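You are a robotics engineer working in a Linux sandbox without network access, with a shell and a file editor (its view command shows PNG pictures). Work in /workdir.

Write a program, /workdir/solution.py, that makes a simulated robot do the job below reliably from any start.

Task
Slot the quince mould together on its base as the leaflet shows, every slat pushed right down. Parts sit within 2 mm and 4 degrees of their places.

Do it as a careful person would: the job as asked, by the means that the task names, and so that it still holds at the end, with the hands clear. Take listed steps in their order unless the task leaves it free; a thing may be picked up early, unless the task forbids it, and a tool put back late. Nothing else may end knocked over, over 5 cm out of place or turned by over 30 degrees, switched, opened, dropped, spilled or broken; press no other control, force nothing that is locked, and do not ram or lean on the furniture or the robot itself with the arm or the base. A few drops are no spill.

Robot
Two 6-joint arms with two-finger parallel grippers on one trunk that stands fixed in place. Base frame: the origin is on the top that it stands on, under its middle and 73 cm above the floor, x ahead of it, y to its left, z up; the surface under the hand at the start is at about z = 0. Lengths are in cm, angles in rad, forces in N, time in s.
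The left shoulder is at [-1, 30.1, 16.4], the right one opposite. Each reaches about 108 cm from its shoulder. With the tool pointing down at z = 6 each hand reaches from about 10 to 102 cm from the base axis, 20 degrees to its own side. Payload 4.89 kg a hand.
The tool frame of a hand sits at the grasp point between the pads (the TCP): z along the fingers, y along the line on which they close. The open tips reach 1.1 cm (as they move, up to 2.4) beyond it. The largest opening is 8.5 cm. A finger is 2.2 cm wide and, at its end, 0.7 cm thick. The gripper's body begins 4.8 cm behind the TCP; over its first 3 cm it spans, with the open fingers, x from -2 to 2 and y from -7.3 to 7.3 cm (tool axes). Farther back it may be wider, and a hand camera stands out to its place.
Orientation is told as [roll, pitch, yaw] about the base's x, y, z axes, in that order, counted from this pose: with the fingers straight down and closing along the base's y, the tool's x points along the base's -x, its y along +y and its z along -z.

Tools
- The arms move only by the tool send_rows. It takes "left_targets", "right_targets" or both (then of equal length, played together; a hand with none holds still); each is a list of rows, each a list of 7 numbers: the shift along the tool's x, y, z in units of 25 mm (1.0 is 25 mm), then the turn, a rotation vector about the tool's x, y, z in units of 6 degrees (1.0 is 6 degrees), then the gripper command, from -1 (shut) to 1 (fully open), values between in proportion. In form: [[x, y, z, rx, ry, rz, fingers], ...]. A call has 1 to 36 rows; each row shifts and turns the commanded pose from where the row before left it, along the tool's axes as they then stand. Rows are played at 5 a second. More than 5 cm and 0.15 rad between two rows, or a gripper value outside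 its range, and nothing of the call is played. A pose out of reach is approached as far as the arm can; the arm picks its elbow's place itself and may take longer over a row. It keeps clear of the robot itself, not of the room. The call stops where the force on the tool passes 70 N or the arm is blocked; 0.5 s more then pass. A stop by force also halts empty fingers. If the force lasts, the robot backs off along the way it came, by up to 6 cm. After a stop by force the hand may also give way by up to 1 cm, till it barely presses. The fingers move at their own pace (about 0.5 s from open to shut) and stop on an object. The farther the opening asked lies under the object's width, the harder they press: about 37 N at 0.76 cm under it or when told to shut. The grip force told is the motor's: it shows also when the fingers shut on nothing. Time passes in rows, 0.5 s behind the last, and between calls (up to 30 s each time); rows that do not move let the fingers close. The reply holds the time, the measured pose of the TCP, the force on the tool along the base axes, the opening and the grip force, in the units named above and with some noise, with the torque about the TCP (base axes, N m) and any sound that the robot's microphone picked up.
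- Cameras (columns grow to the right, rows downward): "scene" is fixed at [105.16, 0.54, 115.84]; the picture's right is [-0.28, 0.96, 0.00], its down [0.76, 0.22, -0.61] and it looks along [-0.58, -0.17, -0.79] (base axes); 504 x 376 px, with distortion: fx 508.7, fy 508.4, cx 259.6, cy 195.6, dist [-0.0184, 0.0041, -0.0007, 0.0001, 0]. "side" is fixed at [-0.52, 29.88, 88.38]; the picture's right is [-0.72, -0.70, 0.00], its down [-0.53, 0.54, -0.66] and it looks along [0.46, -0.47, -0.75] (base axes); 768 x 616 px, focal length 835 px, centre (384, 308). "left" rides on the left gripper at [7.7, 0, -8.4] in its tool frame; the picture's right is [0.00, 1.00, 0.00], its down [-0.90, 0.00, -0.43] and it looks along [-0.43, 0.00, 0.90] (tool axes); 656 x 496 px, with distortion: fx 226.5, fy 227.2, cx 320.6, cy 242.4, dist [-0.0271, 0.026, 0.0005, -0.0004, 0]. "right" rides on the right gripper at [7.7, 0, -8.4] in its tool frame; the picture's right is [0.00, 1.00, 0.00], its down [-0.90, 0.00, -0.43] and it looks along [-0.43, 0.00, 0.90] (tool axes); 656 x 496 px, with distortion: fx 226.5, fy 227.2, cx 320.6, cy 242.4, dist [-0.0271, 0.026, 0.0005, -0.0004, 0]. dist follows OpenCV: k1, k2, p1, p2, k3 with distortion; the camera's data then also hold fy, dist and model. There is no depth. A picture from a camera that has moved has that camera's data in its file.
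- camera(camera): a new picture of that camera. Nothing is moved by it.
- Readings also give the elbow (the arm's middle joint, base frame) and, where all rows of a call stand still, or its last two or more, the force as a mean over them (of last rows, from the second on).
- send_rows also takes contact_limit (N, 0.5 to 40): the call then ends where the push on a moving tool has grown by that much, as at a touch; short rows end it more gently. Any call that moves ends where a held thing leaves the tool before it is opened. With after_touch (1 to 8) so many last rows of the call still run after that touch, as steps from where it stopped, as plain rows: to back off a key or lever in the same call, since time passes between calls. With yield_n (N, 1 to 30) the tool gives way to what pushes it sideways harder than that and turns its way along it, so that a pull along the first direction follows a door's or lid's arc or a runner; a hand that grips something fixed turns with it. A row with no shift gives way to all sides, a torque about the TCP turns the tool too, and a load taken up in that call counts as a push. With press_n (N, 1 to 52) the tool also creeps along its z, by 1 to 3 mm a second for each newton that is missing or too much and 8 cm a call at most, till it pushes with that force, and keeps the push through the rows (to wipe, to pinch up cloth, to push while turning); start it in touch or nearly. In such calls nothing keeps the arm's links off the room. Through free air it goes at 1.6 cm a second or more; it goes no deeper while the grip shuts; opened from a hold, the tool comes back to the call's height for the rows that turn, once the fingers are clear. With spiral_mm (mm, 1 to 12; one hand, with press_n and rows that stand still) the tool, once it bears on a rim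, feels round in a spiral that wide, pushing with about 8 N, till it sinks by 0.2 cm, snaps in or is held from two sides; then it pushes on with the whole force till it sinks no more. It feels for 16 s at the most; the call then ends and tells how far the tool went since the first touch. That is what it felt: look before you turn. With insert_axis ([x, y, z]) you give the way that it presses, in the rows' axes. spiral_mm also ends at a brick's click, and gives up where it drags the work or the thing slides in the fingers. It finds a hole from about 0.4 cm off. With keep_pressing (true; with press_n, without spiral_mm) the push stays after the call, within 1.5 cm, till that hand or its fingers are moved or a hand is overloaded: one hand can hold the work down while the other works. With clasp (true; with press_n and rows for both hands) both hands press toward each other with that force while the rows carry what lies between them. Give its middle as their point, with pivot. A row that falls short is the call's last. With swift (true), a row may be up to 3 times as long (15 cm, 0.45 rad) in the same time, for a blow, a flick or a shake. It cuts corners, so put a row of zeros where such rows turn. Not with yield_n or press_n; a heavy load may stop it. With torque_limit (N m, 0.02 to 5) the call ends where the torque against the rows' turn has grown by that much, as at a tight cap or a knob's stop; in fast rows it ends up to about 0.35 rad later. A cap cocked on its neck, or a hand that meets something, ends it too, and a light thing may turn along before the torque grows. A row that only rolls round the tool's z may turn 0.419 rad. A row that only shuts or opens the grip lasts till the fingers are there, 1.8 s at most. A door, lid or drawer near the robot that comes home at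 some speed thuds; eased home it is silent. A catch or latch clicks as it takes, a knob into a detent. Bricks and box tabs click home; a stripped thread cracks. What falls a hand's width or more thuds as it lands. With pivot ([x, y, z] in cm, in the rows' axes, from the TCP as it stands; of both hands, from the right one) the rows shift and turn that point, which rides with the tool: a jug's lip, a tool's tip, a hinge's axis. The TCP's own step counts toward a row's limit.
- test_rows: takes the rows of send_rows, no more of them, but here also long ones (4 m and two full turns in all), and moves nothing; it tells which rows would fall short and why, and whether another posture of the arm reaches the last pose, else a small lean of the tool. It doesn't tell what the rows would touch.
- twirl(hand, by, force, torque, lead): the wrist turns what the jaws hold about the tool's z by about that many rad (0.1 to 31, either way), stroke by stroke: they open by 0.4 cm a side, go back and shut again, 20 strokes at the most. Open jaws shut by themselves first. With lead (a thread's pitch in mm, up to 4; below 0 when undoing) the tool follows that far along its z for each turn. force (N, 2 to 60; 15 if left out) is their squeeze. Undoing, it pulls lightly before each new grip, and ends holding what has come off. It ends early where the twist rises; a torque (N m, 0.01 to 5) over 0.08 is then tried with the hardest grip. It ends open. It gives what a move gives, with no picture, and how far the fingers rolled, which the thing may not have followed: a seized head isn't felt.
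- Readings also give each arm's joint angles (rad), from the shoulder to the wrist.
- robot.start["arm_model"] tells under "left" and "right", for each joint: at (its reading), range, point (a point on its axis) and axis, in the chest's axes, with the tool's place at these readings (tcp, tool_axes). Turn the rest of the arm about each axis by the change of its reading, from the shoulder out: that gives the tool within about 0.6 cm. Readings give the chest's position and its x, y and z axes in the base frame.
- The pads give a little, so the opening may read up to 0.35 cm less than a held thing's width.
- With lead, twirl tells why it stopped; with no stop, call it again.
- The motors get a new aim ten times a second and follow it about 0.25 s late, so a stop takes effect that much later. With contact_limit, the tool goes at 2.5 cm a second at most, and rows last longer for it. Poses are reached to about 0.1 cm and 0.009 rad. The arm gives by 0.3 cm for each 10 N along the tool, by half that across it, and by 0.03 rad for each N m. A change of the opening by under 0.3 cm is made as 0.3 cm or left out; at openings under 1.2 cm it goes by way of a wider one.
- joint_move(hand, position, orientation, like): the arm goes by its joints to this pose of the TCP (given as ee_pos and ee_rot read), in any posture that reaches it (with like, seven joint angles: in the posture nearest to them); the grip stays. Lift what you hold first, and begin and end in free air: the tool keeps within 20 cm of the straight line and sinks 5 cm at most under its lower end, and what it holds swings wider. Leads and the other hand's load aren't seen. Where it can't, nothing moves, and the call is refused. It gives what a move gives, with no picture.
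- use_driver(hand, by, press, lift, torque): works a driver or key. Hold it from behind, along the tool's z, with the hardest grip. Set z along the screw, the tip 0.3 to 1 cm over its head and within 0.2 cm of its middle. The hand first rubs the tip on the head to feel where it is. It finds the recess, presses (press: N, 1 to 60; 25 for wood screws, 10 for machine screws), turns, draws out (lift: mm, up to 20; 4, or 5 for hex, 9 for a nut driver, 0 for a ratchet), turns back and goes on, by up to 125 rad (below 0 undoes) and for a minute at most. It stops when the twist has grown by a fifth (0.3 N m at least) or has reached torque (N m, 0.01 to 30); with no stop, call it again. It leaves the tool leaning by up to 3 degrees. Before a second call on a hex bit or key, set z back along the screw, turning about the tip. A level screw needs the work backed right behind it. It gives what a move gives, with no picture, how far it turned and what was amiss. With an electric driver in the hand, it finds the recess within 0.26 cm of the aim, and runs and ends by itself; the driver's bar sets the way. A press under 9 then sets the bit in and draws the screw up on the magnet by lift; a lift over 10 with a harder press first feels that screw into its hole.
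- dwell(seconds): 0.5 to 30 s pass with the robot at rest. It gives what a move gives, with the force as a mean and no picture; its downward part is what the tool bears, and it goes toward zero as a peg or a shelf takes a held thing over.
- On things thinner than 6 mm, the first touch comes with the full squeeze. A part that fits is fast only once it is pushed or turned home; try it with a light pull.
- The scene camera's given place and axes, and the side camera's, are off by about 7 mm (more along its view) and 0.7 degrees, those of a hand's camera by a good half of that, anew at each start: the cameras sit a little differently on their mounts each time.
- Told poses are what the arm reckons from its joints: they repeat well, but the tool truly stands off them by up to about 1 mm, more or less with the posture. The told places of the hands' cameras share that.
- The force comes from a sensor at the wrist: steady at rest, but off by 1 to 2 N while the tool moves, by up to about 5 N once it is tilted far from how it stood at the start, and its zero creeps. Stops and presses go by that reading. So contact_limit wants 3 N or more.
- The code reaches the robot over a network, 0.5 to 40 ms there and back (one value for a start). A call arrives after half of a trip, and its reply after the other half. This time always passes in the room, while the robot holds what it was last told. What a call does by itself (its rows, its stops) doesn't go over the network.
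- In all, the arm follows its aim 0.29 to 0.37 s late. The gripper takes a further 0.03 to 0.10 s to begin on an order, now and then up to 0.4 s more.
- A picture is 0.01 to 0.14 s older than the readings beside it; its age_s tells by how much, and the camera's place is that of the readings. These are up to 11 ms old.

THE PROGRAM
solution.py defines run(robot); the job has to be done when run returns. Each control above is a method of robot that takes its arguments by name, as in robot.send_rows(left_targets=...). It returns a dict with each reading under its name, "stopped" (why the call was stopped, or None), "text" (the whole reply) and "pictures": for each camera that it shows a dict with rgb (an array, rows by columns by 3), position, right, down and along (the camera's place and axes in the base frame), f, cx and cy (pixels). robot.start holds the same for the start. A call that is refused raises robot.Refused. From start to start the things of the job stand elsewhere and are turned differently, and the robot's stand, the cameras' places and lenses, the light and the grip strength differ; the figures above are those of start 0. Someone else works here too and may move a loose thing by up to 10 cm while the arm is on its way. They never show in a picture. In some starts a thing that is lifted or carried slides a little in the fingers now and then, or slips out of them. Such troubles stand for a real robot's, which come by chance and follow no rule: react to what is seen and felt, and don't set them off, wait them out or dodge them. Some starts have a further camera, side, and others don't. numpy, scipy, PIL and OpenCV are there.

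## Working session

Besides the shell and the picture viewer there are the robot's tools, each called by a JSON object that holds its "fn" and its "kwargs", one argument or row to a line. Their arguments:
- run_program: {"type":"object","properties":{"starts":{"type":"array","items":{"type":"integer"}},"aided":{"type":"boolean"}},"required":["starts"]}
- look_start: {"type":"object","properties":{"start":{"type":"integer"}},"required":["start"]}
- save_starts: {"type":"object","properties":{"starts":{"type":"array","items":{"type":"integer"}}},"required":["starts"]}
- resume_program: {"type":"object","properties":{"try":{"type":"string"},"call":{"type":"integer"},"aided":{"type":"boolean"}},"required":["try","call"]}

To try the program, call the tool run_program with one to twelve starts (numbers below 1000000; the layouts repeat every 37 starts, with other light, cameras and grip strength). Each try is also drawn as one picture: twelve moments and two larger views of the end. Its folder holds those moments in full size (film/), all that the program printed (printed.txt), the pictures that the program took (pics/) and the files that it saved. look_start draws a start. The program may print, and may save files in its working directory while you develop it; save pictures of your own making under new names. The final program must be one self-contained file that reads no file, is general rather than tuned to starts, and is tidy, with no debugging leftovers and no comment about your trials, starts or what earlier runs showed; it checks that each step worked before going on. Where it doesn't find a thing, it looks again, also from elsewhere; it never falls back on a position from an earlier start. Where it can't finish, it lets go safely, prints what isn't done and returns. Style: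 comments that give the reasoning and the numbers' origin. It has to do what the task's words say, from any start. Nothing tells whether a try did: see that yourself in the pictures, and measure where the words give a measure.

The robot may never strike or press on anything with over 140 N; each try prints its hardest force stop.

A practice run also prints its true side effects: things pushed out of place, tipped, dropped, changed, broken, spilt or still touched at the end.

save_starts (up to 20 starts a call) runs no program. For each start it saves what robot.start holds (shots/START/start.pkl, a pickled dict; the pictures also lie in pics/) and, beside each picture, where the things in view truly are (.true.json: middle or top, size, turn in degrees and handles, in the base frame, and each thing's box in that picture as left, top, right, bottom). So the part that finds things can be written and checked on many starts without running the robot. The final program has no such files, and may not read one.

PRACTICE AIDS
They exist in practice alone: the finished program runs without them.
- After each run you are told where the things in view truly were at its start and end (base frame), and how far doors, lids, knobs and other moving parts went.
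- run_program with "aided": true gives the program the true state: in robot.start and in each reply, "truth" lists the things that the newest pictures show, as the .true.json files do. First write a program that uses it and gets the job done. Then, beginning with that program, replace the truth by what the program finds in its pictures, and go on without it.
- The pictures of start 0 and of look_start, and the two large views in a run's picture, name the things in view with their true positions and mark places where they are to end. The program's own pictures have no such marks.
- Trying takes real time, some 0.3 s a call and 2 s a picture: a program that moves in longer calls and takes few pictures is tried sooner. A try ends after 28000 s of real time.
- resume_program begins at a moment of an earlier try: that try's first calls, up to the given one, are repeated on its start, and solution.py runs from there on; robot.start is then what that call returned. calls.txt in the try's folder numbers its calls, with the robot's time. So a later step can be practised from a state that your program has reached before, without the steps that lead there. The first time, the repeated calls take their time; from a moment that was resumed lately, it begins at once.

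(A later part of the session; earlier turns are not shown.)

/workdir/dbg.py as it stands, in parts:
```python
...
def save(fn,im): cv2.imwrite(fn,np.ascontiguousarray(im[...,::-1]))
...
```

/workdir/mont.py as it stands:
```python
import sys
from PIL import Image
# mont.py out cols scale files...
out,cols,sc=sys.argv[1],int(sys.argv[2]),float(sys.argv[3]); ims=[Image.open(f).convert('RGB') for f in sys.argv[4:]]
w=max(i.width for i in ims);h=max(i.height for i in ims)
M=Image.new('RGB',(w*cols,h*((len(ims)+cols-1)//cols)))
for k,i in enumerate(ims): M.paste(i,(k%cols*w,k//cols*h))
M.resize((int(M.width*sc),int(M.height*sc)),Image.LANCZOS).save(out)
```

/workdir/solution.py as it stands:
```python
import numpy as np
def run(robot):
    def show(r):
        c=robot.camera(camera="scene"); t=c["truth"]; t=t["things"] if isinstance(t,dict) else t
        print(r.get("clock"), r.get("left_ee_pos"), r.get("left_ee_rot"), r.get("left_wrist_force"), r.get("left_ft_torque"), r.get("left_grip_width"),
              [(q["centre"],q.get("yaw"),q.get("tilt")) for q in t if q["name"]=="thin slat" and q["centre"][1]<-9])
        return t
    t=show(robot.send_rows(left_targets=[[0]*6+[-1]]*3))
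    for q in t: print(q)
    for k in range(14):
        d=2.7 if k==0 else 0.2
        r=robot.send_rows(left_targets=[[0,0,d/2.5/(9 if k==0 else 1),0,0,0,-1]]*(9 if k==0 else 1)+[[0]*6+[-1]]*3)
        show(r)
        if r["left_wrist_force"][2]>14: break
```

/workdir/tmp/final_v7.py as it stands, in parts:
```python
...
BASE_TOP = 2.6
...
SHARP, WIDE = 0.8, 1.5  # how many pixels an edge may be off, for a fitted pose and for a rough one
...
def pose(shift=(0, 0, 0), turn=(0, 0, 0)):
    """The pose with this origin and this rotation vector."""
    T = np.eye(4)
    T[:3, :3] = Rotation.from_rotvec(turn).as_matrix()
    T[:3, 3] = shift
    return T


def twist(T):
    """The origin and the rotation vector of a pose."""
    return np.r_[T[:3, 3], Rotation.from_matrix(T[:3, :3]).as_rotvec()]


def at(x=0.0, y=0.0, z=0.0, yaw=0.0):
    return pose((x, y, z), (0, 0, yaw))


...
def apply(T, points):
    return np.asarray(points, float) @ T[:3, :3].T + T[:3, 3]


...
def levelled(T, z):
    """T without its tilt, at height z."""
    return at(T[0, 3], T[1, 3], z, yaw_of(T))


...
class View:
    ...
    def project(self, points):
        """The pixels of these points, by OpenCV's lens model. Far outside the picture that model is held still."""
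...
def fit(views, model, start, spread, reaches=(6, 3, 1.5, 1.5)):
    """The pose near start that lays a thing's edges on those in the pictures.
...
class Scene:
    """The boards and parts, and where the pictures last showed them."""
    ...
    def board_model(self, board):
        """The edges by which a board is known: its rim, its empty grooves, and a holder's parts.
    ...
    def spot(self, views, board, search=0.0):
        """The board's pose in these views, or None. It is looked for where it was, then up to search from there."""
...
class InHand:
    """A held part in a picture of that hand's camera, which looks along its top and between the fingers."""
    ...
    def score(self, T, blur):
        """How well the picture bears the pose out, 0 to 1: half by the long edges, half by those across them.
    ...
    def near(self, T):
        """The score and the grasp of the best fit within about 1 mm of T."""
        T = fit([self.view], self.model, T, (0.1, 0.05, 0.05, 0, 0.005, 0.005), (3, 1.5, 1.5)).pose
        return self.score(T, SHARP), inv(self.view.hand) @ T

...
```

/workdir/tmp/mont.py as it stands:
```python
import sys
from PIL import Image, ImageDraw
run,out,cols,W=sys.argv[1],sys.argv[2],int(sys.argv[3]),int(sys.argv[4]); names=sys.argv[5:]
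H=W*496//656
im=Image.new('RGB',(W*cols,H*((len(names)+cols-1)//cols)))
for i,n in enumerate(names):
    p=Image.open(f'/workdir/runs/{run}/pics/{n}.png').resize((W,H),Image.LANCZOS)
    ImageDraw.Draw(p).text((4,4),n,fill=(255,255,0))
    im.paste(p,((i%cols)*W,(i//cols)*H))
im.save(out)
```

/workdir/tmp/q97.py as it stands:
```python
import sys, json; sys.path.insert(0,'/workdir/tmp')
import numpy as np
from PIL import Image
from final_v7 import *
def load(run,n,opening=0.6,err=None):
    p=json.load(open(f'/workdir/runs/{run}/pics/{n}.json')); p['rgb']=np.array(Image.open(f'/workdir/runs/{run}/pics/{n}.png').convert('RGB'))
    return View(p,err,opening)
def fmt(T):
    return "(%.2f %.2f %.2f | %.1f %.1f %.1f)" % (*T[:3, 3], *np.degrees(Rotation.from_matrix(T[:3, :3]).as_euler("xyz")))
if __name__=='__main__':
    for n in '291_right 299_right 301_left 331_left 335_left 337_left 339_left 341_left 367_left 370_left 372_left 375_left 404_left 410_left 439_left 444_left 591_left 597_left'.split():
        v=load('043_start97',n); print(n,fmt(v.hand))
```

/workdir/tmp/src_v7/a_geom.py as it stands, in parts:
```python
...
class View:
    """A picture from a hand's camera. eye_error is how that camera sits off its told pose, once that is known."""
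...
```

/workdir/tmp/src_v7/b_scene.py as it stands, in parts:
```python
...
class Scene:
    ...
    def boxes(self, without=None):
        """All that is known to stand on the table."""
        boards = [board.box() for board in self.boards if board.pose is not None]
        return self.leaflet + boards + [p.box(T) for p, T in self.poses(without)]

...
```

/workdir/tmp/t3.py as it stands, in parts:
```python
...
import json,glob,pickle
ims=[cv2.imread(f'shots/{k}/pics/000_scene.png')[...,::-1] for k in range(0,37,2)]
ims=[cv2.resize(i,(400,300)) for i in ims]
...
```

{"fn": "resume_program", "kwargs": {
  "try": "043_start97",
  "call": 302,
  "aided": true
}}

```text
start 97: the program ran to its end; ended at 532 s after 16 calls; force stops 0; side effects: quince slat is still touched; picture: runs/044_start97/film.png
truly, at the start (base frame, cm): mould base middle [31.6, -8.8, 1.3], turned -86.0 degrees; side rail middle [32.6, 21.2, 3.4], turned 0.0 degrees; middle rail middle [32.6, 16.4, 3.4], turned 0.0 degrees; side rail middle [32.6, 11.6, 3.4], turned 0.0 degrees; end slat middle [33.0, -29.4, 3.1], turned 5.0 degrees; thin slat middle [33.4, -34.1, 3.1], turned 5.0 degrees; thin slat middle [33.8, -38.9, 3.1], turned 5.0 degrees; end slat middle [34.3, -43.7, 3.1], turned 5.0 degrees; mould leaflet middle [56.2, -11.8, 13.3], turned -91.0 degrees; slat holder middle [33.6, -36.5, 0.9], turned -85.0 degrees; rail holder middle [32.6, 16.4, 0.9], turned -90.0 degrees
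truly, at the end (base frame, cm): mould base middle [31.6, -8.8, 1.3], turned -86.0 degrees; side rail middle [37.2, -8.4, 4.5], turned -86.0 degrees; middle rail middle [31.6, -8.8, 4.5], turned -86.0 degrees; side rail middle [26.1, -9.2, 4.5], turned -86.0 degrees; end slat middle [33.0, -29.4, 3.1], turned 5.0 degrees; thin slat middle [31.4, -5.7, 4.9], turned 4.0 degrees; thin slat middle [31.6, -11.9, 7.0], turned 4.0 degrees; end slat middle [34.3, -43.7, 3.1], turned 5.0 degrees; slat holder middle [33.6, -36.5, 0.9], turned -85.0 degrees; mould leaflet middle [56.2, -11.8, 13.3], turned -91.0 degrees; rail holder middle [32.6, 16.5, 0.9], turned -90.0 degrees
520.0 [29.02, -11.97, 12.12] [0.0, 0.002, 0.071] [0.3, -0.3, 0.2] [0.05, 0.06, 0.01] 0.6 [([31.5, -11.8, 10.3], 4.0, 0)]
{'name': 'mould base', 'centre': [31.6, -8.8, 1.3], 'size': [26.0, 17.0, 2.6], 'yaw': -86.0, 'tilt': 0, 'foot_top_z': [0.0, 2.6]}
{'name': 'side rail', 'centre': [37.2, -8.4, 4.5], 'size': [23.0, 1.0, 5.2], 'yaw': -86.0, 'tilt': 0, 'foot_top_z': [1.9, 7.1]}
{'name': 'middle rail', 'centre': [31.6, -8.8, 4.5], 'size': [23.0, 0.6, 5.2], 'yaw': -86.0, 'tilt': 0, 'foot_top_z': [1.9, 7.1]}
{'name': 'side rail', 'centre': [26.0, -9.2, 4.5], 'size': [23.0, 1.0, 5.2], 'yaw': -86.0, 'tilt': 0, 'foot_top_z': [1.9, 7.1]}
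{'name': 'end slat', 'centre': [33.0, -29.4, 3.1], 'size': [15.0, 1.0, 4.5], 'yaw': 5.0, 'tilt': 0, 'foot_top_z': [0.8, 5.3]}
{'name': 'thin slat', 'centre': [31.4, -5.7, 4.9], 'size': [15.0, 0.6, 4.5], 'yaw': 4.0, 'tilt': 0, 'foot_top_z': [2.6, 7.1]}
{'name': 'thin slat', 'centre': [31.5, -11.8, 10.3], 'size': [15.0, 0.6, 4.5], 'yaw': 4.0, 'tilt': 0, 'foot_top_z': [8.0, 12.6]}
{'name': 'end slat', 'centre': [34.3, -43.7, 3.1], 'size': [15.0, 1.0, 4.5], 'yaw': 5.0, 'tilt': 0, 'foot_top_z': [0.8, 5.3]}
{'name': 'mould leaflet', 'centre': [56.2, -11.8, 13.3], 'size': [42.0, 19.3, 26.5], 'yaw': -91.0, 'tilt': 0, 'foot_top_z': [0.0, 26.5]}
{'name': 'slat holder', 'centre': [33.6, -36.5, 0.9], 'size': [19.2, 17.4, 1.8], 'yaw': -85.0, 'tilt': 0, 'foot_top_z': [0.0, 1.8]}
{'name': 'rail holder', 'centre': [32.6, 16.5, 0.9], 'size': [14.4, 25.4, 1.8], 'yaw': -90.0, 'tilt': 0, 'foot_top_z': [0.0, 1.8]}
523.1 [29.06, -12.01, 9.38] [0.0, 0.002, 0.071] [0.3, -0.3, -0.1] [0.02, 0.06, 0.01] 0.6 [([31.5, -11.8, 7.6], 4.0, 0)]
524.6 [29.03, -12.0, 9.15] [0.0, 0.002, 0.071] [0.2, -0.5, 0.0] [0.08, 0.03, 0.01] 0.6 [([31.5, -11.8, 7.4], 4.0, 0)]
526.1 [29.05, -12.02, 8.93] [0.0, 0.002, 0.071] [0.2, -0.6, 0.3] [0.09, 0.04, 0.01] 0.6 [([31.5, -11.8, 7.1], 4.0, 0)]
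527.6 [29.04, -12.04, 8.86] [0.0, 0.004, 0.071] [0.2, -0.3, 3.0] [0.1, 0.08, -0.02] 0.6 [([31.5, -11.8, 7.1], 4.0, 0)]
529.1 [29.08, -12.05, 8.85] [0.0, 0.004, 0.071] [0.0, 0.6, 7.5] [0.12, 0.1, -0.02] 0.6 [([31.6, -11.9, 7.0], 4.0, 0)]
530.6 [29.07, -12.04, 8.85] [-0.003, 0.004, 0.072] [0.4, -0.4, 9.6] [0.07, 0.12, -0.02] 0.6 [([31.6, -11.9, 7.0], 4.0, 0)]
532.1 [29.1, -12.02, 8.83] [-0.003, 0.004, 0.072] [0.8, 0.9, 16.9] [0.12, 0.18, 0.0] 0.6 [([31.6, -11.9, 7.0], 4.0, 0)]
```

```bash
cd /workdir && cp tmp/final_v7.py solution.py && cat > tmp/cal.py <<'E'
from q97 import *
def calibrate(run,names,guess):
    sc=Scene(); base=sc.base; base.pose=guess; seen=[]
    for n in names:
        view=load(run,n,0.0)
        T=sc.spot([view],base,search=np.inf)
        T=fit([view],sc.board_model(base),T,[1,1,1,.1,.1,.1],(1.5,1.5)).pose
        seen.append((view,inv(view.camera)@T))
    def miss(x):
        to_base, error = inv(base.pose @ at(*x[6:])), pose(x[:3], x[3:6])
        each = [twist(to_base @ view.told @ error @ T) / np.repeat([0.02, 0.0015], 3) for view, T in seen]
        return np.r_[np.concatenate(each), x[:3] / 0.4, x[3:6] / 0.01, x[8] / 0.02]
    f=least_squares(miss,np.zeros(10),x_scale='jac')
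    return pose(f.x[:3],f.x[3:6]), levelled(base.pose@at(*f.x[6:]),BASE_TOP), np.abs(f.fun).max()
E
cat > tmp/q97c.py <<'E'
from cal import *
err,B,m=calibrate('043_start97',['027_left','030_left','032_left','035_left'],at(31.6,-8.8,2.6,np.radians(-86)))
print(twist(err).round(4),fmt(B),m)
sc=Scene(); part=sc.slats[1]; tiles=[]
for n in ['335_left','370_left','404_left','439_left']:
    v=load('043_start97',n,err=err)
    T=levelled(v.hand@at(2.4,0,0.4),11.6)
    ih=InHand(v,part)
    xs=np.arange(-3,3,0.03); r=np.array([ih.score(T@at(x),WIDE) for x in xs])
    out=[]
    for _ in range(5):
        x=xs[r.argmax()]; s0=r.max(); r[np.abs(xs-x)<0.15]=0
        s,g=ih.near(T@at(x)); out.append('%.2f:%.2f->%.2f (%.2f)'%(2.4+x,s0,g[0,3],s))
    print(n,out, fmt(inv(v.hand)@T))
    im=np.array(Image.open(f'/workdir/runs/043_start97/pics/{n}.png').convert('RGB'))
    x0,y0,k=290,150,8
    c=cv2.resize(im[y0:y0+110,x0:x0+60],None,fx=k,fy=k,interpolation=cv2.INTER_CUBIC)
    c=np.clip(c*1.6,0,255).astype(np.uint8)
    for dx,col in ((0,(255,255,0)),(0.3,(0,255,255))):
        P=apply(T@at(dx),np.array([[-7.5,.5,0],[-7.5,.5,-4.3]]))
        for u,w in v.project(P): cv2.line(c,(int((u-x0+.5)*k),int((w-y0+.5)*k)),(int((u-x0+.5)*k)+40,int((w-y0+.5)*k)),col,1)
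    tiles.append(c)
Image.fromarray(np.hstack(tiles)).resize((1280,587)).save('/workdir/tmp/a.png')
E
cd tmp && python3 q97c.py
```

```text
[0.0606 0.1757 0.1423 0.0002 0.001  0.0015] (31.67 -8.76 2.60 | 0.0 0.0 -85.6) 2.022062880531195
335_left ['2.22:0.55->2.23 (0.44)', '2.52:0.54->2.54 (0.43)', '1.65:0.53->1.68 (0.42)', '1.05:0.52->1.04 (0.42)', '1.92:0.52->1.92 (0.42)'] (2.40 -0.00 0.39 | -0.3 -0.2 0.0)
370_left ['1.08:0.57->1.07 (0.48)', '2.22:0.57->2.21 (0.45)', '1.95:0.55->1.93 (0.41)', '2.55:0.52->2.54 (0.45)', '1.68:0.50->1.67 (0.40)'] (2.40 0.00 0.42 | -0.3 -0.4 0.0)
404_left ['2.64:0.57->2.66 (0.56)', '2.13:0.52->2.13 (0.44)', '2.31:0.51->2.32 (0.45)', '1.95:0.51->1.96 (0.43)', '1.65:0.50->1.65 (0.43)'] (2.40 -0.00 0.29 | -0.1 0.2 -0.0)
439_left ['2.61:0.62->2.59 (0.56)', '2.28:0.59->2.28 (0.51)', '1.08:0.54->1.08 (0.45)', '1.65:0.51->1.67 (0.45)', '1.95:0.51->1.96 (0.40)'] (2.40 -0.00 0.30 | -0.1 0.2 -0.0)
```

View /workdir/tmp/a.png

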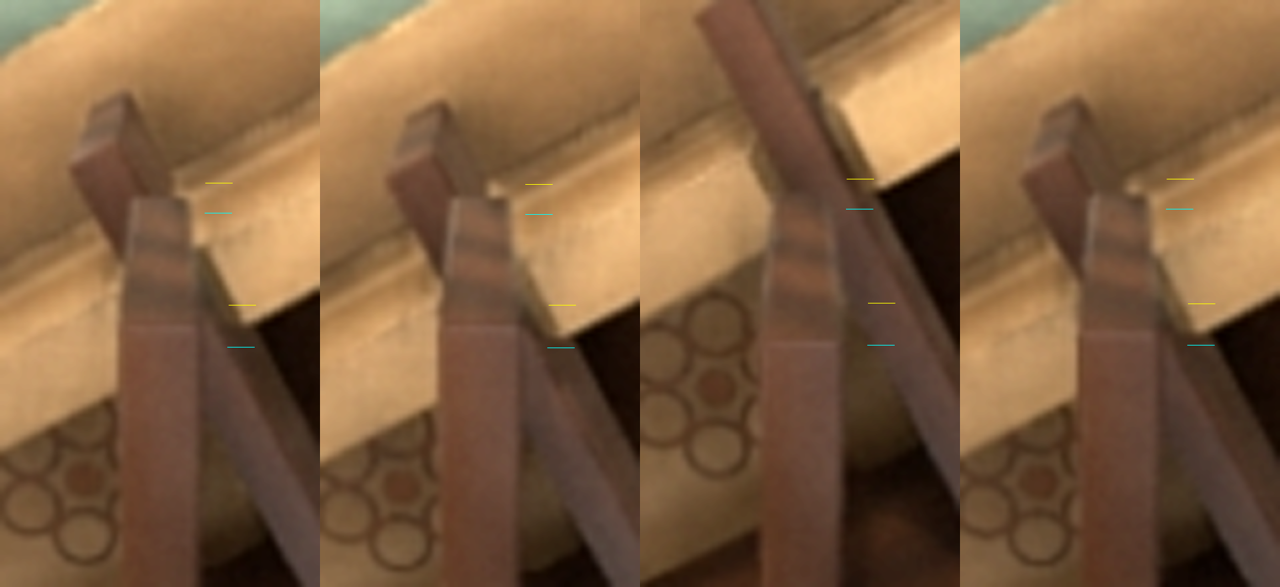

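```bash
cd /workdir && sed -n 582,703p solution.py; cat > tmp/q97d.py <<'E'
from cal import *
err,B,m=calibrate('043_start97',['027_left','030_left','032_left','035_left'],at(31.6,-8.8,2.6,np.radians(-86)))
sc=Scene(); part=sc.slats[1]; sc.base.pose=B
sc.rail_holder.pose=at(32.6,16.5,1.8); sc.slat_holder.pose=at(33.6,-36.5,1.8,np.radians(5))
for p in sc.rails+sc.slats[:1]: p.where='base'
part.where='hand'
for seq in (['335_left','337_left','339_left','341_left'],['404_left','406_left','408_left','410_left'],['439_left','441_left','444_left']):
    v=load('043_start97',seq[0],err=err)
    s,g=InHand(v,part).near(levelled(v.hand@at(2.56,0,0.4),11.6)); print(seq[0],round(s,2),fmt(g))
    for n in seq[1:]:
        v=load('043_start97',n,err=err)
        s,g=InHand(v,part).near(v.hand@g); v.boxes.append(part.box(v.hand@g))
        T=sc.spot([v],sc.base)
        print(' ',n,round(s,2),fmt(g),'base',fmt(T),'slat',fmt(v.hand@g),'seat',fmt(sc.base.pose@part.place))
E
cd tmp && python3 q97d.py
```

```text
    def todo(self):
        return [part for part in self.parts if part.where != "base"]

    def rails_locked(self):
        """Once a slat is in, no rail can be lifted out."""
        return any(slat.where == "base" for slat in self.slats)

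    def shift_rail(self, rail, x):
        """A rail sits at x along its groove. The slats' places follow the mean of the three rails."""
        for slat in self.slats:
            slat.place[0, 3] += (x - rail.place[0, 3]) / len(self.rails)
        rail.place[0, 3] = x

    def poses(self, without=None):
        """The parts on the table whose poses are known, with these."""
        poses = [(p, board.pose @ T @ p.lean) for board in self.boards if board.pose is not None
                 for p, T in self.standing_on(board)]
        poses += [(p, p.seen) for p in self.parts if p.where == "loose" and p.seen is not None]
        return [(p, T) for p, T in poses if p is not without]

    def boxes(self, without=None):
        """All that is known to stand on the table."""
        boards = [board.box() for board in self.boards if board.pose is not None]
        return self.leaflet + boards + [p.box(T) for p, T in self.poses(without)]

    def edges(self, view, without=None):
        """Points, close together, on all edges of known things that this view may show."""
        edges = [moved(p.outline()[0], T) for p, T in self.poses(without)]
        for board in self.boards:
            if board.pose is not None:
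                rim = rectangle(0, *board.half, RIM)
                marks = [rim, moved(rim, at(z=-board.top)), *self.grooves(board).values()]
                edges.append(moved(np.vstack(marks + [flowers()] * (board is self.base)), board.pose))
        edges = np.vstack(edges)
        edges = edges[view.sees(edges[:, :3], self.boxes(without), margin=0)]
        return np.vstack([edges + np.c_[s * edges[:, 3:6], np.zeros((len(edges), 7))] for s in (-0.15, 0, 0.15)])

    def spot_leaflet(self, views):
        """The leaflet faces the robot and leans back by 0.35 rad. Its foot is the nearest paper beyond the base."""
        paper = []
        for view in views:
            grid, redness, seen = view.plan(0)
            patches = seen & (np.abs(redness - 0.13) < 0.05)
            # Where wood blurs into the cloth it has paper's colour too, but only in thin lines.
            paper.append(grid[cv2.erode(patches.astype(np.uint8), np.ones((9, 3))) > 0])
        paper = np.vstack(paper)
        paper = paper[(paper[:, 0] > self.base.pose[0, 3] + 6) & (np.abs(paper[:, 1] - self.base.pose[1, 3]) < 35)]
        if len(paper) > 200:
            foot = np.percentile(paper[:, 0], 1)
            right, left = np.percentile(paper[paper[:, 0] < foot + 2, 1], (1, 99))
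            # The erosion has taken 1.2 off the foot.
            middle = at(foot - 1.2, (left + right) / 2) @ pitched(0.35) @ at(10, 0, 13)
            self.leaflet = [(middle, np.array([10, (left - right) / 2 + 3, 16]))]

    def board_model(self, board):
        """The edges by which a board is known: its rim, its empty grooves, and a holder's parts.

        The base's flowers count too, until slats stand round them and put them in the shade.
        """
        standing = self.standing_on(board)
        marks = [rectangle(0, *board.half, RIM)]
        marks += [rim for p, rim in self.grooves(board).items() if p not in dict(standing)]
        if board is self.base and all(p.is_rail for p, _ in standing):
            marks.append(flowers())
        held = [] if board is self.base else standing

        def model(view, T):
            edges = np.vstack(marks + [moved(p.top_edges(apply(inv(T @ Q), view.eye)), Q) for p, Q in held])
            return edges[view.sees(apply(T, edges[:, :3]), [p.box(T @ Q) for p, Q in standing])]
        return model

    def spot(self, views, board, search=0.0):
        """The board's pose in these views, or None. It is looked for where it was, then up to search from there."""
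        model, view = self.board_model(board), views[0]
        # Boards lie flat, but an uncalibrated camera makes them seem a little off the table.
        spread = [1, 1, 0.1, 0.004, 0.004, 0.1] if view.calibrated else [1, 1, 0.4, 0.015, 0.015, 0.1]

        def fits():
            if board.pose is not None:
                yield fit(views, model, board.pose, spread, (3, 2, 1.5, 1.5))
                yield fit(views, model, board.pose, spread, (10, 6, 3, 1.5, 1.5))
            if search:
                last = np.eye(4) if board.pose is None else board.pose
                starts = [facing(T, yaw_of(last)) for T in view.wood_blocks(board.half, board.top)
                          if norm((T - last)[:2, 3]) < search]
                starts = [levelled(fit(views, model, T, spread, (12, 8, 5)).pose, board.top) for T in starts]
                yield from sorted((fit(views, model, T, spread) for T in starts), key=lambda f: -f.share)

        # A wrong fit can match half the edges in one view, but not in several at once.
        # A holder's dark parts show fewer of their edges than the base does.
        best = Fit(None, 0.45 if len(views) > 1 else 0.62 if board is self.base else 0.55, 0)
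        for found in fits():
            if found.share > best.share and found.count > 80:
                best = found
            if best.share > 0.85:
                break
        if best.pose is not None:
            board.pose = levelled(best.pose, board.top)
        return best.pose

    def stands_at(self, views, part, T):
        """Fit of a part that should stand at T. In its groove it may lean by 0.18 rad, and a little more if knocked."""
        foot, others = at(z=-part.height), self.boxes(without=part)

        def model(view, Q):
            edges = part.top_edges(apply(inv(Q), view.eye))
            return edges[view.sees(apply(Q, edges[:, :3]), others, margin=0)]

        fits = [fit(views, model, T @ foot @ rolled(lean) @ inv(foot), [0.1, 0.15, 0.2, 0, 0.02, 0.01], (4, 2, 1.5))
                for lean in (0, -0.06, 0.06, -0.12, 0.12, -0.18, 0.18, -0.24, 0.24)]
        # A leaning pose has to fit clearly better than the upright one.
        return max(fits, key=lambda f: f.share + 0.15 * (f is fits[0]))

    def review(self, views):
        """After a fall: note anew how the boards lie, which may be 10 off by now, and how their parts lean."""
        self.spot_leaflet(views)
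        for board in self.boards:
            if self.spot(views, board) is None:
                self.spot(views, board, search=12)
            for part, T in self.standing_on(board):
                found = self.stands_at(views, part, board.pose @ T)
                part.lean = inv(board.pose @ T) @ found.pose if found.share > 0.4 else np.eye(4)
335_left 0.43 (2.54 0.01 0.38 | -0.3 -0.3 -0.0)
  337_left 0.51 (2.59 0.01 0.38 | -0.3 -0.3 -0.1) base (31.50 -8.76 2.59 | 0.1 -0.0 -85.7) slat (31.72 -11.75 15.54 | -0.3 -0.1 4.1) seat (31.73 -11.85 7.10 | 0.0 0.0 4.3)
  339_left 0.59 (2.59 0.02 0.37 | -0.3 -0.3 -0.1) base (31.45 -8.75 2.59 | 0.0 -0.0 -85.6) slat (31.78 -11.71 12.45 | -0.3 -0.1 4.0) seat (31.68 -11.84 7.10 | 0.0 0.0 4.4)
  341_left 0.57 (2.60 0.02 0.36 | -0.3 -0.3 -0.2) base (31.43 -8.78 2.60 | 0.0 -0.0 -85.6) slat (31.66 -11.74 12.52 | -0.3 -0.1 4.0) seat (31.66 -11.87 7.10 | 0.0 0.0 4.4)
404_left 0.56 (2.66 0.01 0.29 | -0.1 0.2 -0.0)
  406_left 0.58 (2.71 0.03 0.29 | -0.1 0.2 -0.1) base (31.53 -8.76 2.61 | 0.0 -0.0 -85.6) slat (31.92 -11.67 15.50 | 0.4 0.5 4.6) seat (31.77 -11.85 7.10 | 0.0 0.0 4.4)
  408_left 0.58 (2.72 0.03 0.28 | -0.1 0.2 -0.1) base (31.41 -8.78 2.59 | -0.0 -0.0 -85.5) slat (31.79 -11.76 12.46 | 0.0 0.2 4.6) seat (31.65 -11.87 7.10 | 0.0 0.0 4.5)
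  410_left 0.57 (2.72 0.03 0.28 | -0.1 0.2 -0.0) base (31.38 -8.77 2.59 | 0.0 -0.0 -85.5) slat (31.65 -11.77 12.49 | 0.0 0.2 4.6) seat (31.63 -11.86 7.10 | 0.0 0.0 4.5)
439_left 0.56 (2.58 0.01 0.29 | -0.1 0.2 0.1)
  441_left 0.6 (2.64 0.02 0.29 | -0.1 0.2 -0.1) base (31.48 -8.78 2.58 | 0.0 -0.0 -85.6) slat (31.75 -11.86 15.50 | 0.0 0.4 4.1) seat (31.72 -11.87 7.10 | 0.0 0.0 4.4)
  444_left 0.64 (2.64 0.02 0.28 | -0.1 0.2 -0.1) base (31.43 -8.77 2.59 | 0.0 -0.0 -85.6) slat (31.73 -11.81 12.49 | 0.1 0.4 4.0) seat (31.67 -11.86 7.10 | 0.0 0.0 4.4)
```

```bash
cd /workdir && python3 tmp/mont.py 043_start97 tmp/m97.png 5 340 637_right 644_right 663_right 671_right 673_left 683_right 705_left 708_left 742_left 751_left 753_right 762_left 782_right 785_right 791_right; sed -n '580,592p;608,650p' runs/043_start97/calls.txt | awk '{printf "%s:%s:%s ", $1,$2,substr($4,1,1)}'; sed -n 126,136p solution.py; sed -n 200,224p solution.py
```

```text
580:1026.3:s 581:1026.3:c 582:1027.3:s 583:1031.0:s 584:1031.0:c 585:1032.6:s 586:1032.6:c 587:1034.2:s 588:1034.2:t 589:1036.3:s 590:1038.4:s 591:1038.4:t 592:1040.1:s 608:1055.3:c 609:1075.9:t 610:1078.8:s 611:1078.8:c 612:1083.9:s 613:1085.4:s 614:1087.7:s 615:1087.8:t 616:1093.1:s 617:1093.1:t 618:1097.4:s 619:1097.4:c 620:1098.3:s 621:1098.3:c 622:1105.0:s 623:1106.5:s 624:1108.0:s 625:1109.9:s 626:1114.1:s 627:1118.6:s 628:1118.7:t 629:1122.5:s 630:1122.5:c 631:1122.6:t 632:1126.1:s 633:1126.1:c 634:1126.1:t 635:1128.4:s 636:1128.4:c 637:1128.4:t 638:1131.7:s 639:1131.7:c 640:1131.7:t 641:1134.0:s 642:1134.0:c 643:1134.0:t 644:1137.3:s 645:1137.3:c 646:1146.2:s 647:1146.2:t 648:1148.8:s 649:1150.7:s 650:1150.7:t def facing(T, yaw=0.0):
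    """T or T turned half round, whichever points nearer to the given yaw. Boards and parts are alike both ways."""
    return T if abs(wrap(yaw_of(T) - yaw)) <= np.pi / 2 else T @ at(yaw=np.pi)


def aslant(T, angle):
    """T turned by that angle about its z, to the side that is easier on the wrist."""
    return T @ at(yaw=-np.copysign(angle, yaw_of(T)))


# ------------------------------------------------------------------ boxes: (pose, half size)
# A model has a row for each point on an edge: the point, the edge's direction, its outward side, and its kind.
# The kinds: any change of colour; darker on the outward side; a thin dark line; wood against the cloth.
ANY, DARKER, LINE, RIM = range(4)


def edge(a, b, out, kind, step=0.3, trim=0.2):
    """The edge from a to b, without its ends, where other edges blur into it."""
    a, b = np.array(a, float), np.array(b, float)
    length = norm(b - a)
    along = (b - a) / length
    s = np.linspace(trim, length - trim, max(3, int(length / step)))
    return np.hstack([a + s[:, None] * along, np.tile(np.r_[along, out, kind], (len(s), 1))])


def rectangle(y, hx, hy, kind, inward=False):
    """A level rectangle with half sides hx and hy, round the point (0, y)."""
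    k = -1 if inward else 1
    sides = []
    for s in (-1, 1):
        sides.append(edge((-hx, y + s * hy, 0), (hx, y + s * hy, 0), (0, s * k, 0), kind))
        sides.append(edge((s * hx, y - hy, 0), (s * hx, y + hy, 0), (s * k, 0, 0), kind, step=0.2))
    return np.vstack(sides)


def flowers():
```

View /workdir/tmp/m97.png

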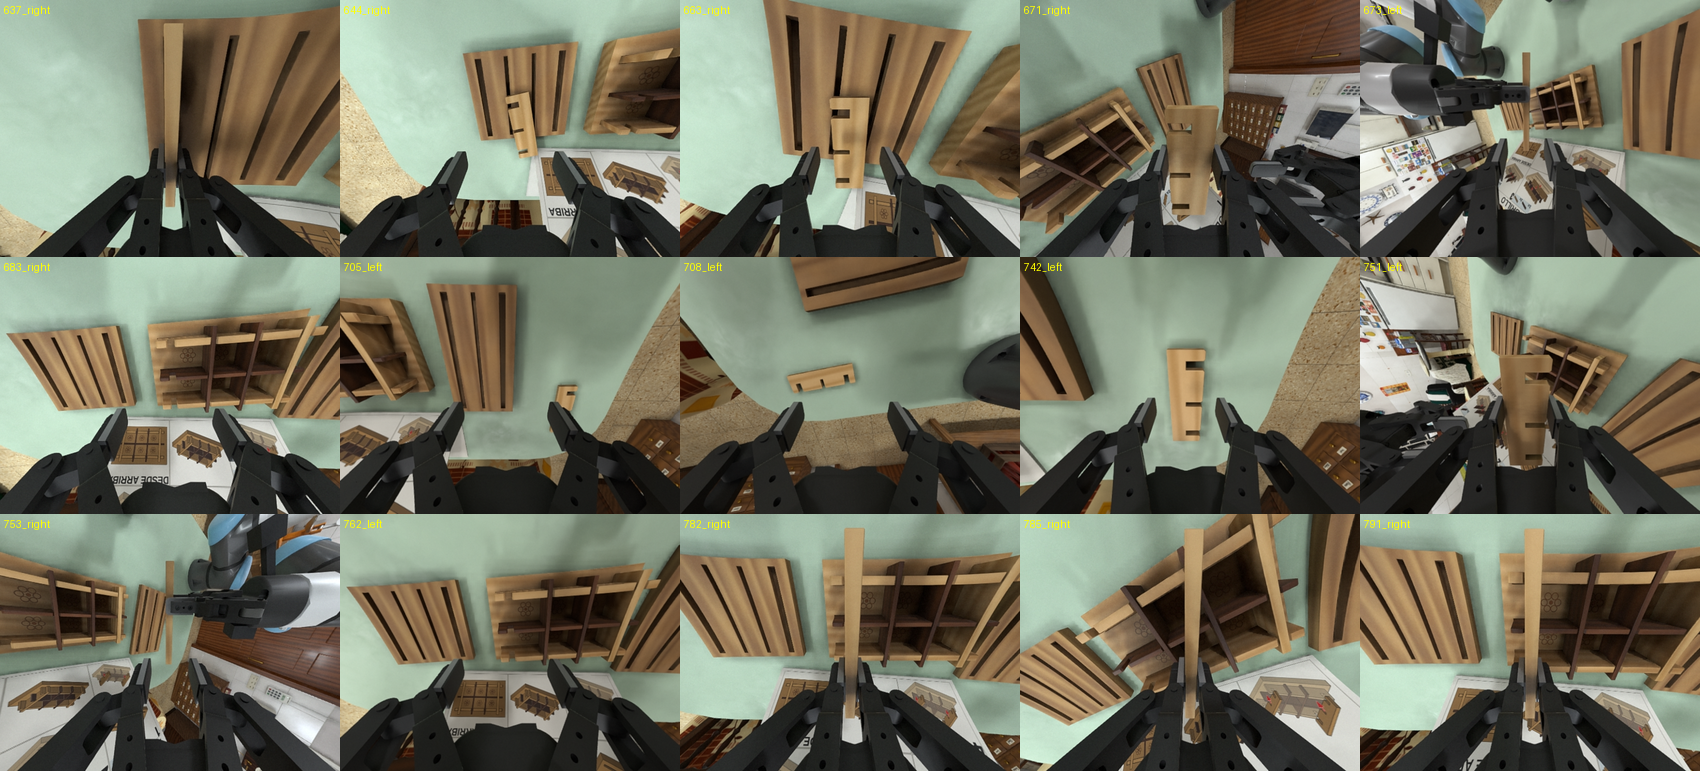

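```bash
cd /workdir && cat > tmp/q_table.py <<'E'
from q97 import *
import glob, os, cv2
def plan(run,name):
    p=json.load(open(f'/workdir/runs/{run}/pics/{name}.json')); p['rgb']=np.array(Image.open(f'/workdir/runs/{run}/pics/{name}.png').convert('RGB'))
    v=View(p,None,8.5)
    xs=np.arange(-20,90,0.4); ys=np.arange(90,-90,-0.4)
    G=np.stack([*np.meshgrid(xs,ys,indexing='ij'),np.zeros((len(xs),len(ys)))],-1)
    uv=v.project(G).astype(np.float32)
    im=cv2.remap(p['rgb'],uv[...,0],uv[...,1],cv2.INTER_LINEAR)
    for x,y in ((52,52),(52,-52),(32,46),(32,-46)):
        cv2.circle(im,(int((90-y)/.4),int((x+20)/.4)),4,(255,0,0),-1)
    cv2.putText(im,run[4:],(4,14),0,.5,(255,255,0))
    return im
T=[plan(f'043_start{s}','000_scene') for s in range(97,109)]
Image.fromarray(np.vstack([np.hstack(T[i:i+4]) for i in (0,4,8)])).save('/workdir/tmp/a.png')
E
cd tmp && python3 q_table.py
```

```text
(no output)
```

View /workdir/tmp/a.png

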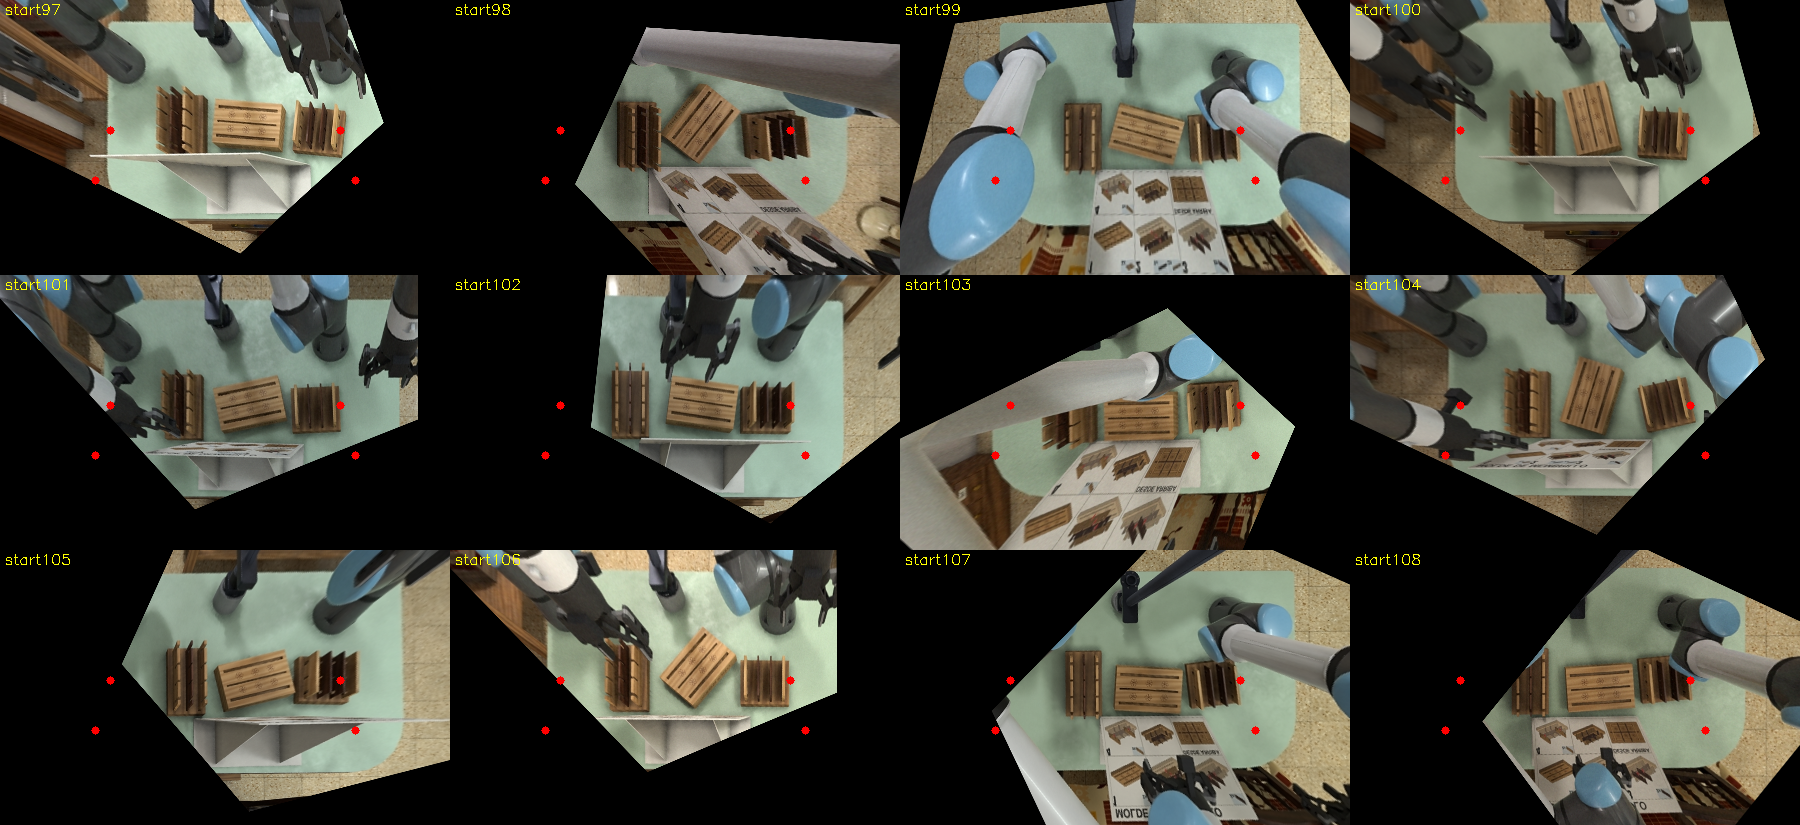

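```bash
cd /workdir && diff -rq src tmp/src_v7; grep -n "def board_model" -A 20 src/b_scene.py; grep -n "self.rest\b\|self.gate\|arm.rest\b" src/*.py; grep -n "def set_slat" -A 16 src/e_task.py; grep -n "DITHER" src/*.py; grep -n -- "-10\b" src/[a-e]*.py
```

```text
Files src/e_task.py and tmp/src_v7/e_task.py differ
94:    def board_model(self, board):
95-        """The edges by which a board is known: its rim, its empty grooves, and a holder's parts.
96-
97-        The base's flowers count too, until slats stand round them and put them in the shade.
98-        """
99-        standing = self.standing_on(board)
100-        marks = [rectangle(0, *board.half, RIM)]
101-        marks += [rim for p, rim in self.grooves(board).items() if p not in dict(standing)]
102-        if board is self.base and all(p.is_rail for p, _ in standing):
103-            marks.append(flowers())
104-        held = [] if board is self.base else standing
105-
106-        def model(view, T):
107-            edges = np.vstack(marks + [moved(p.top_edges(apply(inv(T @ Q), view.eye)), Q) for p, Q in held])
108-            return edges[view.sees(apply(T, edges[:, :3]), [p.box(T @ Q) for p, Q in standing])]
109-        return model
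110-
111-    def spot(self, views, board, search=0.0):
112-        """The board's pose in these views, or None. It is looked for where it was, then up to search from there."""
113-        model, view = self.board_model(board), views[0]
114-        # Boards lie flat, but an uncalibrated camera makes them seem a little off the table.
src/d_arm.py:20:        self.rest = at(52, 52 * self.sign, SURVEY_Z)
src/d_arm.py:21:        self.gate = at(32, 46 * self.sign, SURVEY_Z)
src/d_arm.py:25:        return norm(self.aim[:3, 3] - self.rest[:3, 3]) < 2
src/d_arm.py:95:        start = self.gate if self.parked else over(self.aim)
src/d_arm.py:107:            self.go(*self.route(self.gate, CARRY_Z + 6), self.rest)
src/e_task.py:612:                arm.travel(arm.rest, SURVEY_Z + 8, opening=0)
269:    def set_slat(self, arm, part):
270-        """Lower a slat from 0.9 over the rails. The notches' bevels take up 2 mm.
271-
272-        Once past the bevels it may bind, as it is held off its middle. It is pushed home after it is let go.
273-        """
274-        self.line_up(arm, part, at(z=part.height + 0.9), np.array([0, 0, -part.height]), (0.08, 0.06, 0.2))
275-        arm.move(at(z=-part.height - 1.3) @ arm.aim, step=0.3, contact_limit=9)
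276-        log("  down", round(self.height_over_seat(arm, part), 2))  # DBG
277-        if self.height_over_seat(arm, part) > MOULD_HEIGHT - NOTCH_DEPTH - BEVEL / 2:
278-            self.inspected = False
279-            raise self.missed(part, "did not enter the notches")
280-
281-    @staticmethod
282-    def let_go(arm, part):
283-        """Leave a part in the mould. The fingers open no more than its cells allow."""
284-        arm.held, part.where, part.lean = None, "base", np.eye(4)
285-        arm.set_fingers(part.thickness + 1.2)
src/a_geom.py:61:DITHER = (0, 0, 0.05, -0.05, 0.1, -0.1)
src/e_task.py:240:        hover = corner @ pose((inset, DITHER[part.misses], GROOVE_DEPTH + 0.4), (0, -slope, 0)) @ inv(corner)
src/e_task.py:588:        elif due and due[0].misses < len(DITHER):
src/a_geom.py:164:    return gripper(opening) + [box((-10, 0), (-3, 3), (6.8, 12)), box((-6, 6), (-6, 6), (14, 30))]
src/e_task.py:21:        """The arms that hold nothing, the one on this side first. The base lies near y = -10."""
src/e_task.py:22:        return [arm for arm in self.arms[::1 if y > -10 else -1] if arm.held is None]
src/e_task.py:25:        table = box((-50, 150), (-100, 100), (-10, 0))
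src/e_task.py:49:        for dx, dy, yaw in ((0, 0, 0), (-5, 10, 0.5), (-5, -10, -0.5), (4, 20, 0), (4, -20, 0), (-9, 0, 0)):
src/e_task.py:329:            for dx, dy, yaw in ((-7, -10, 0), (6, -5, 1.4), (-3, -3, 0.7), (-3, 3, -0.7), (6, 5, -1.4), (-7, 10, 0)):
```

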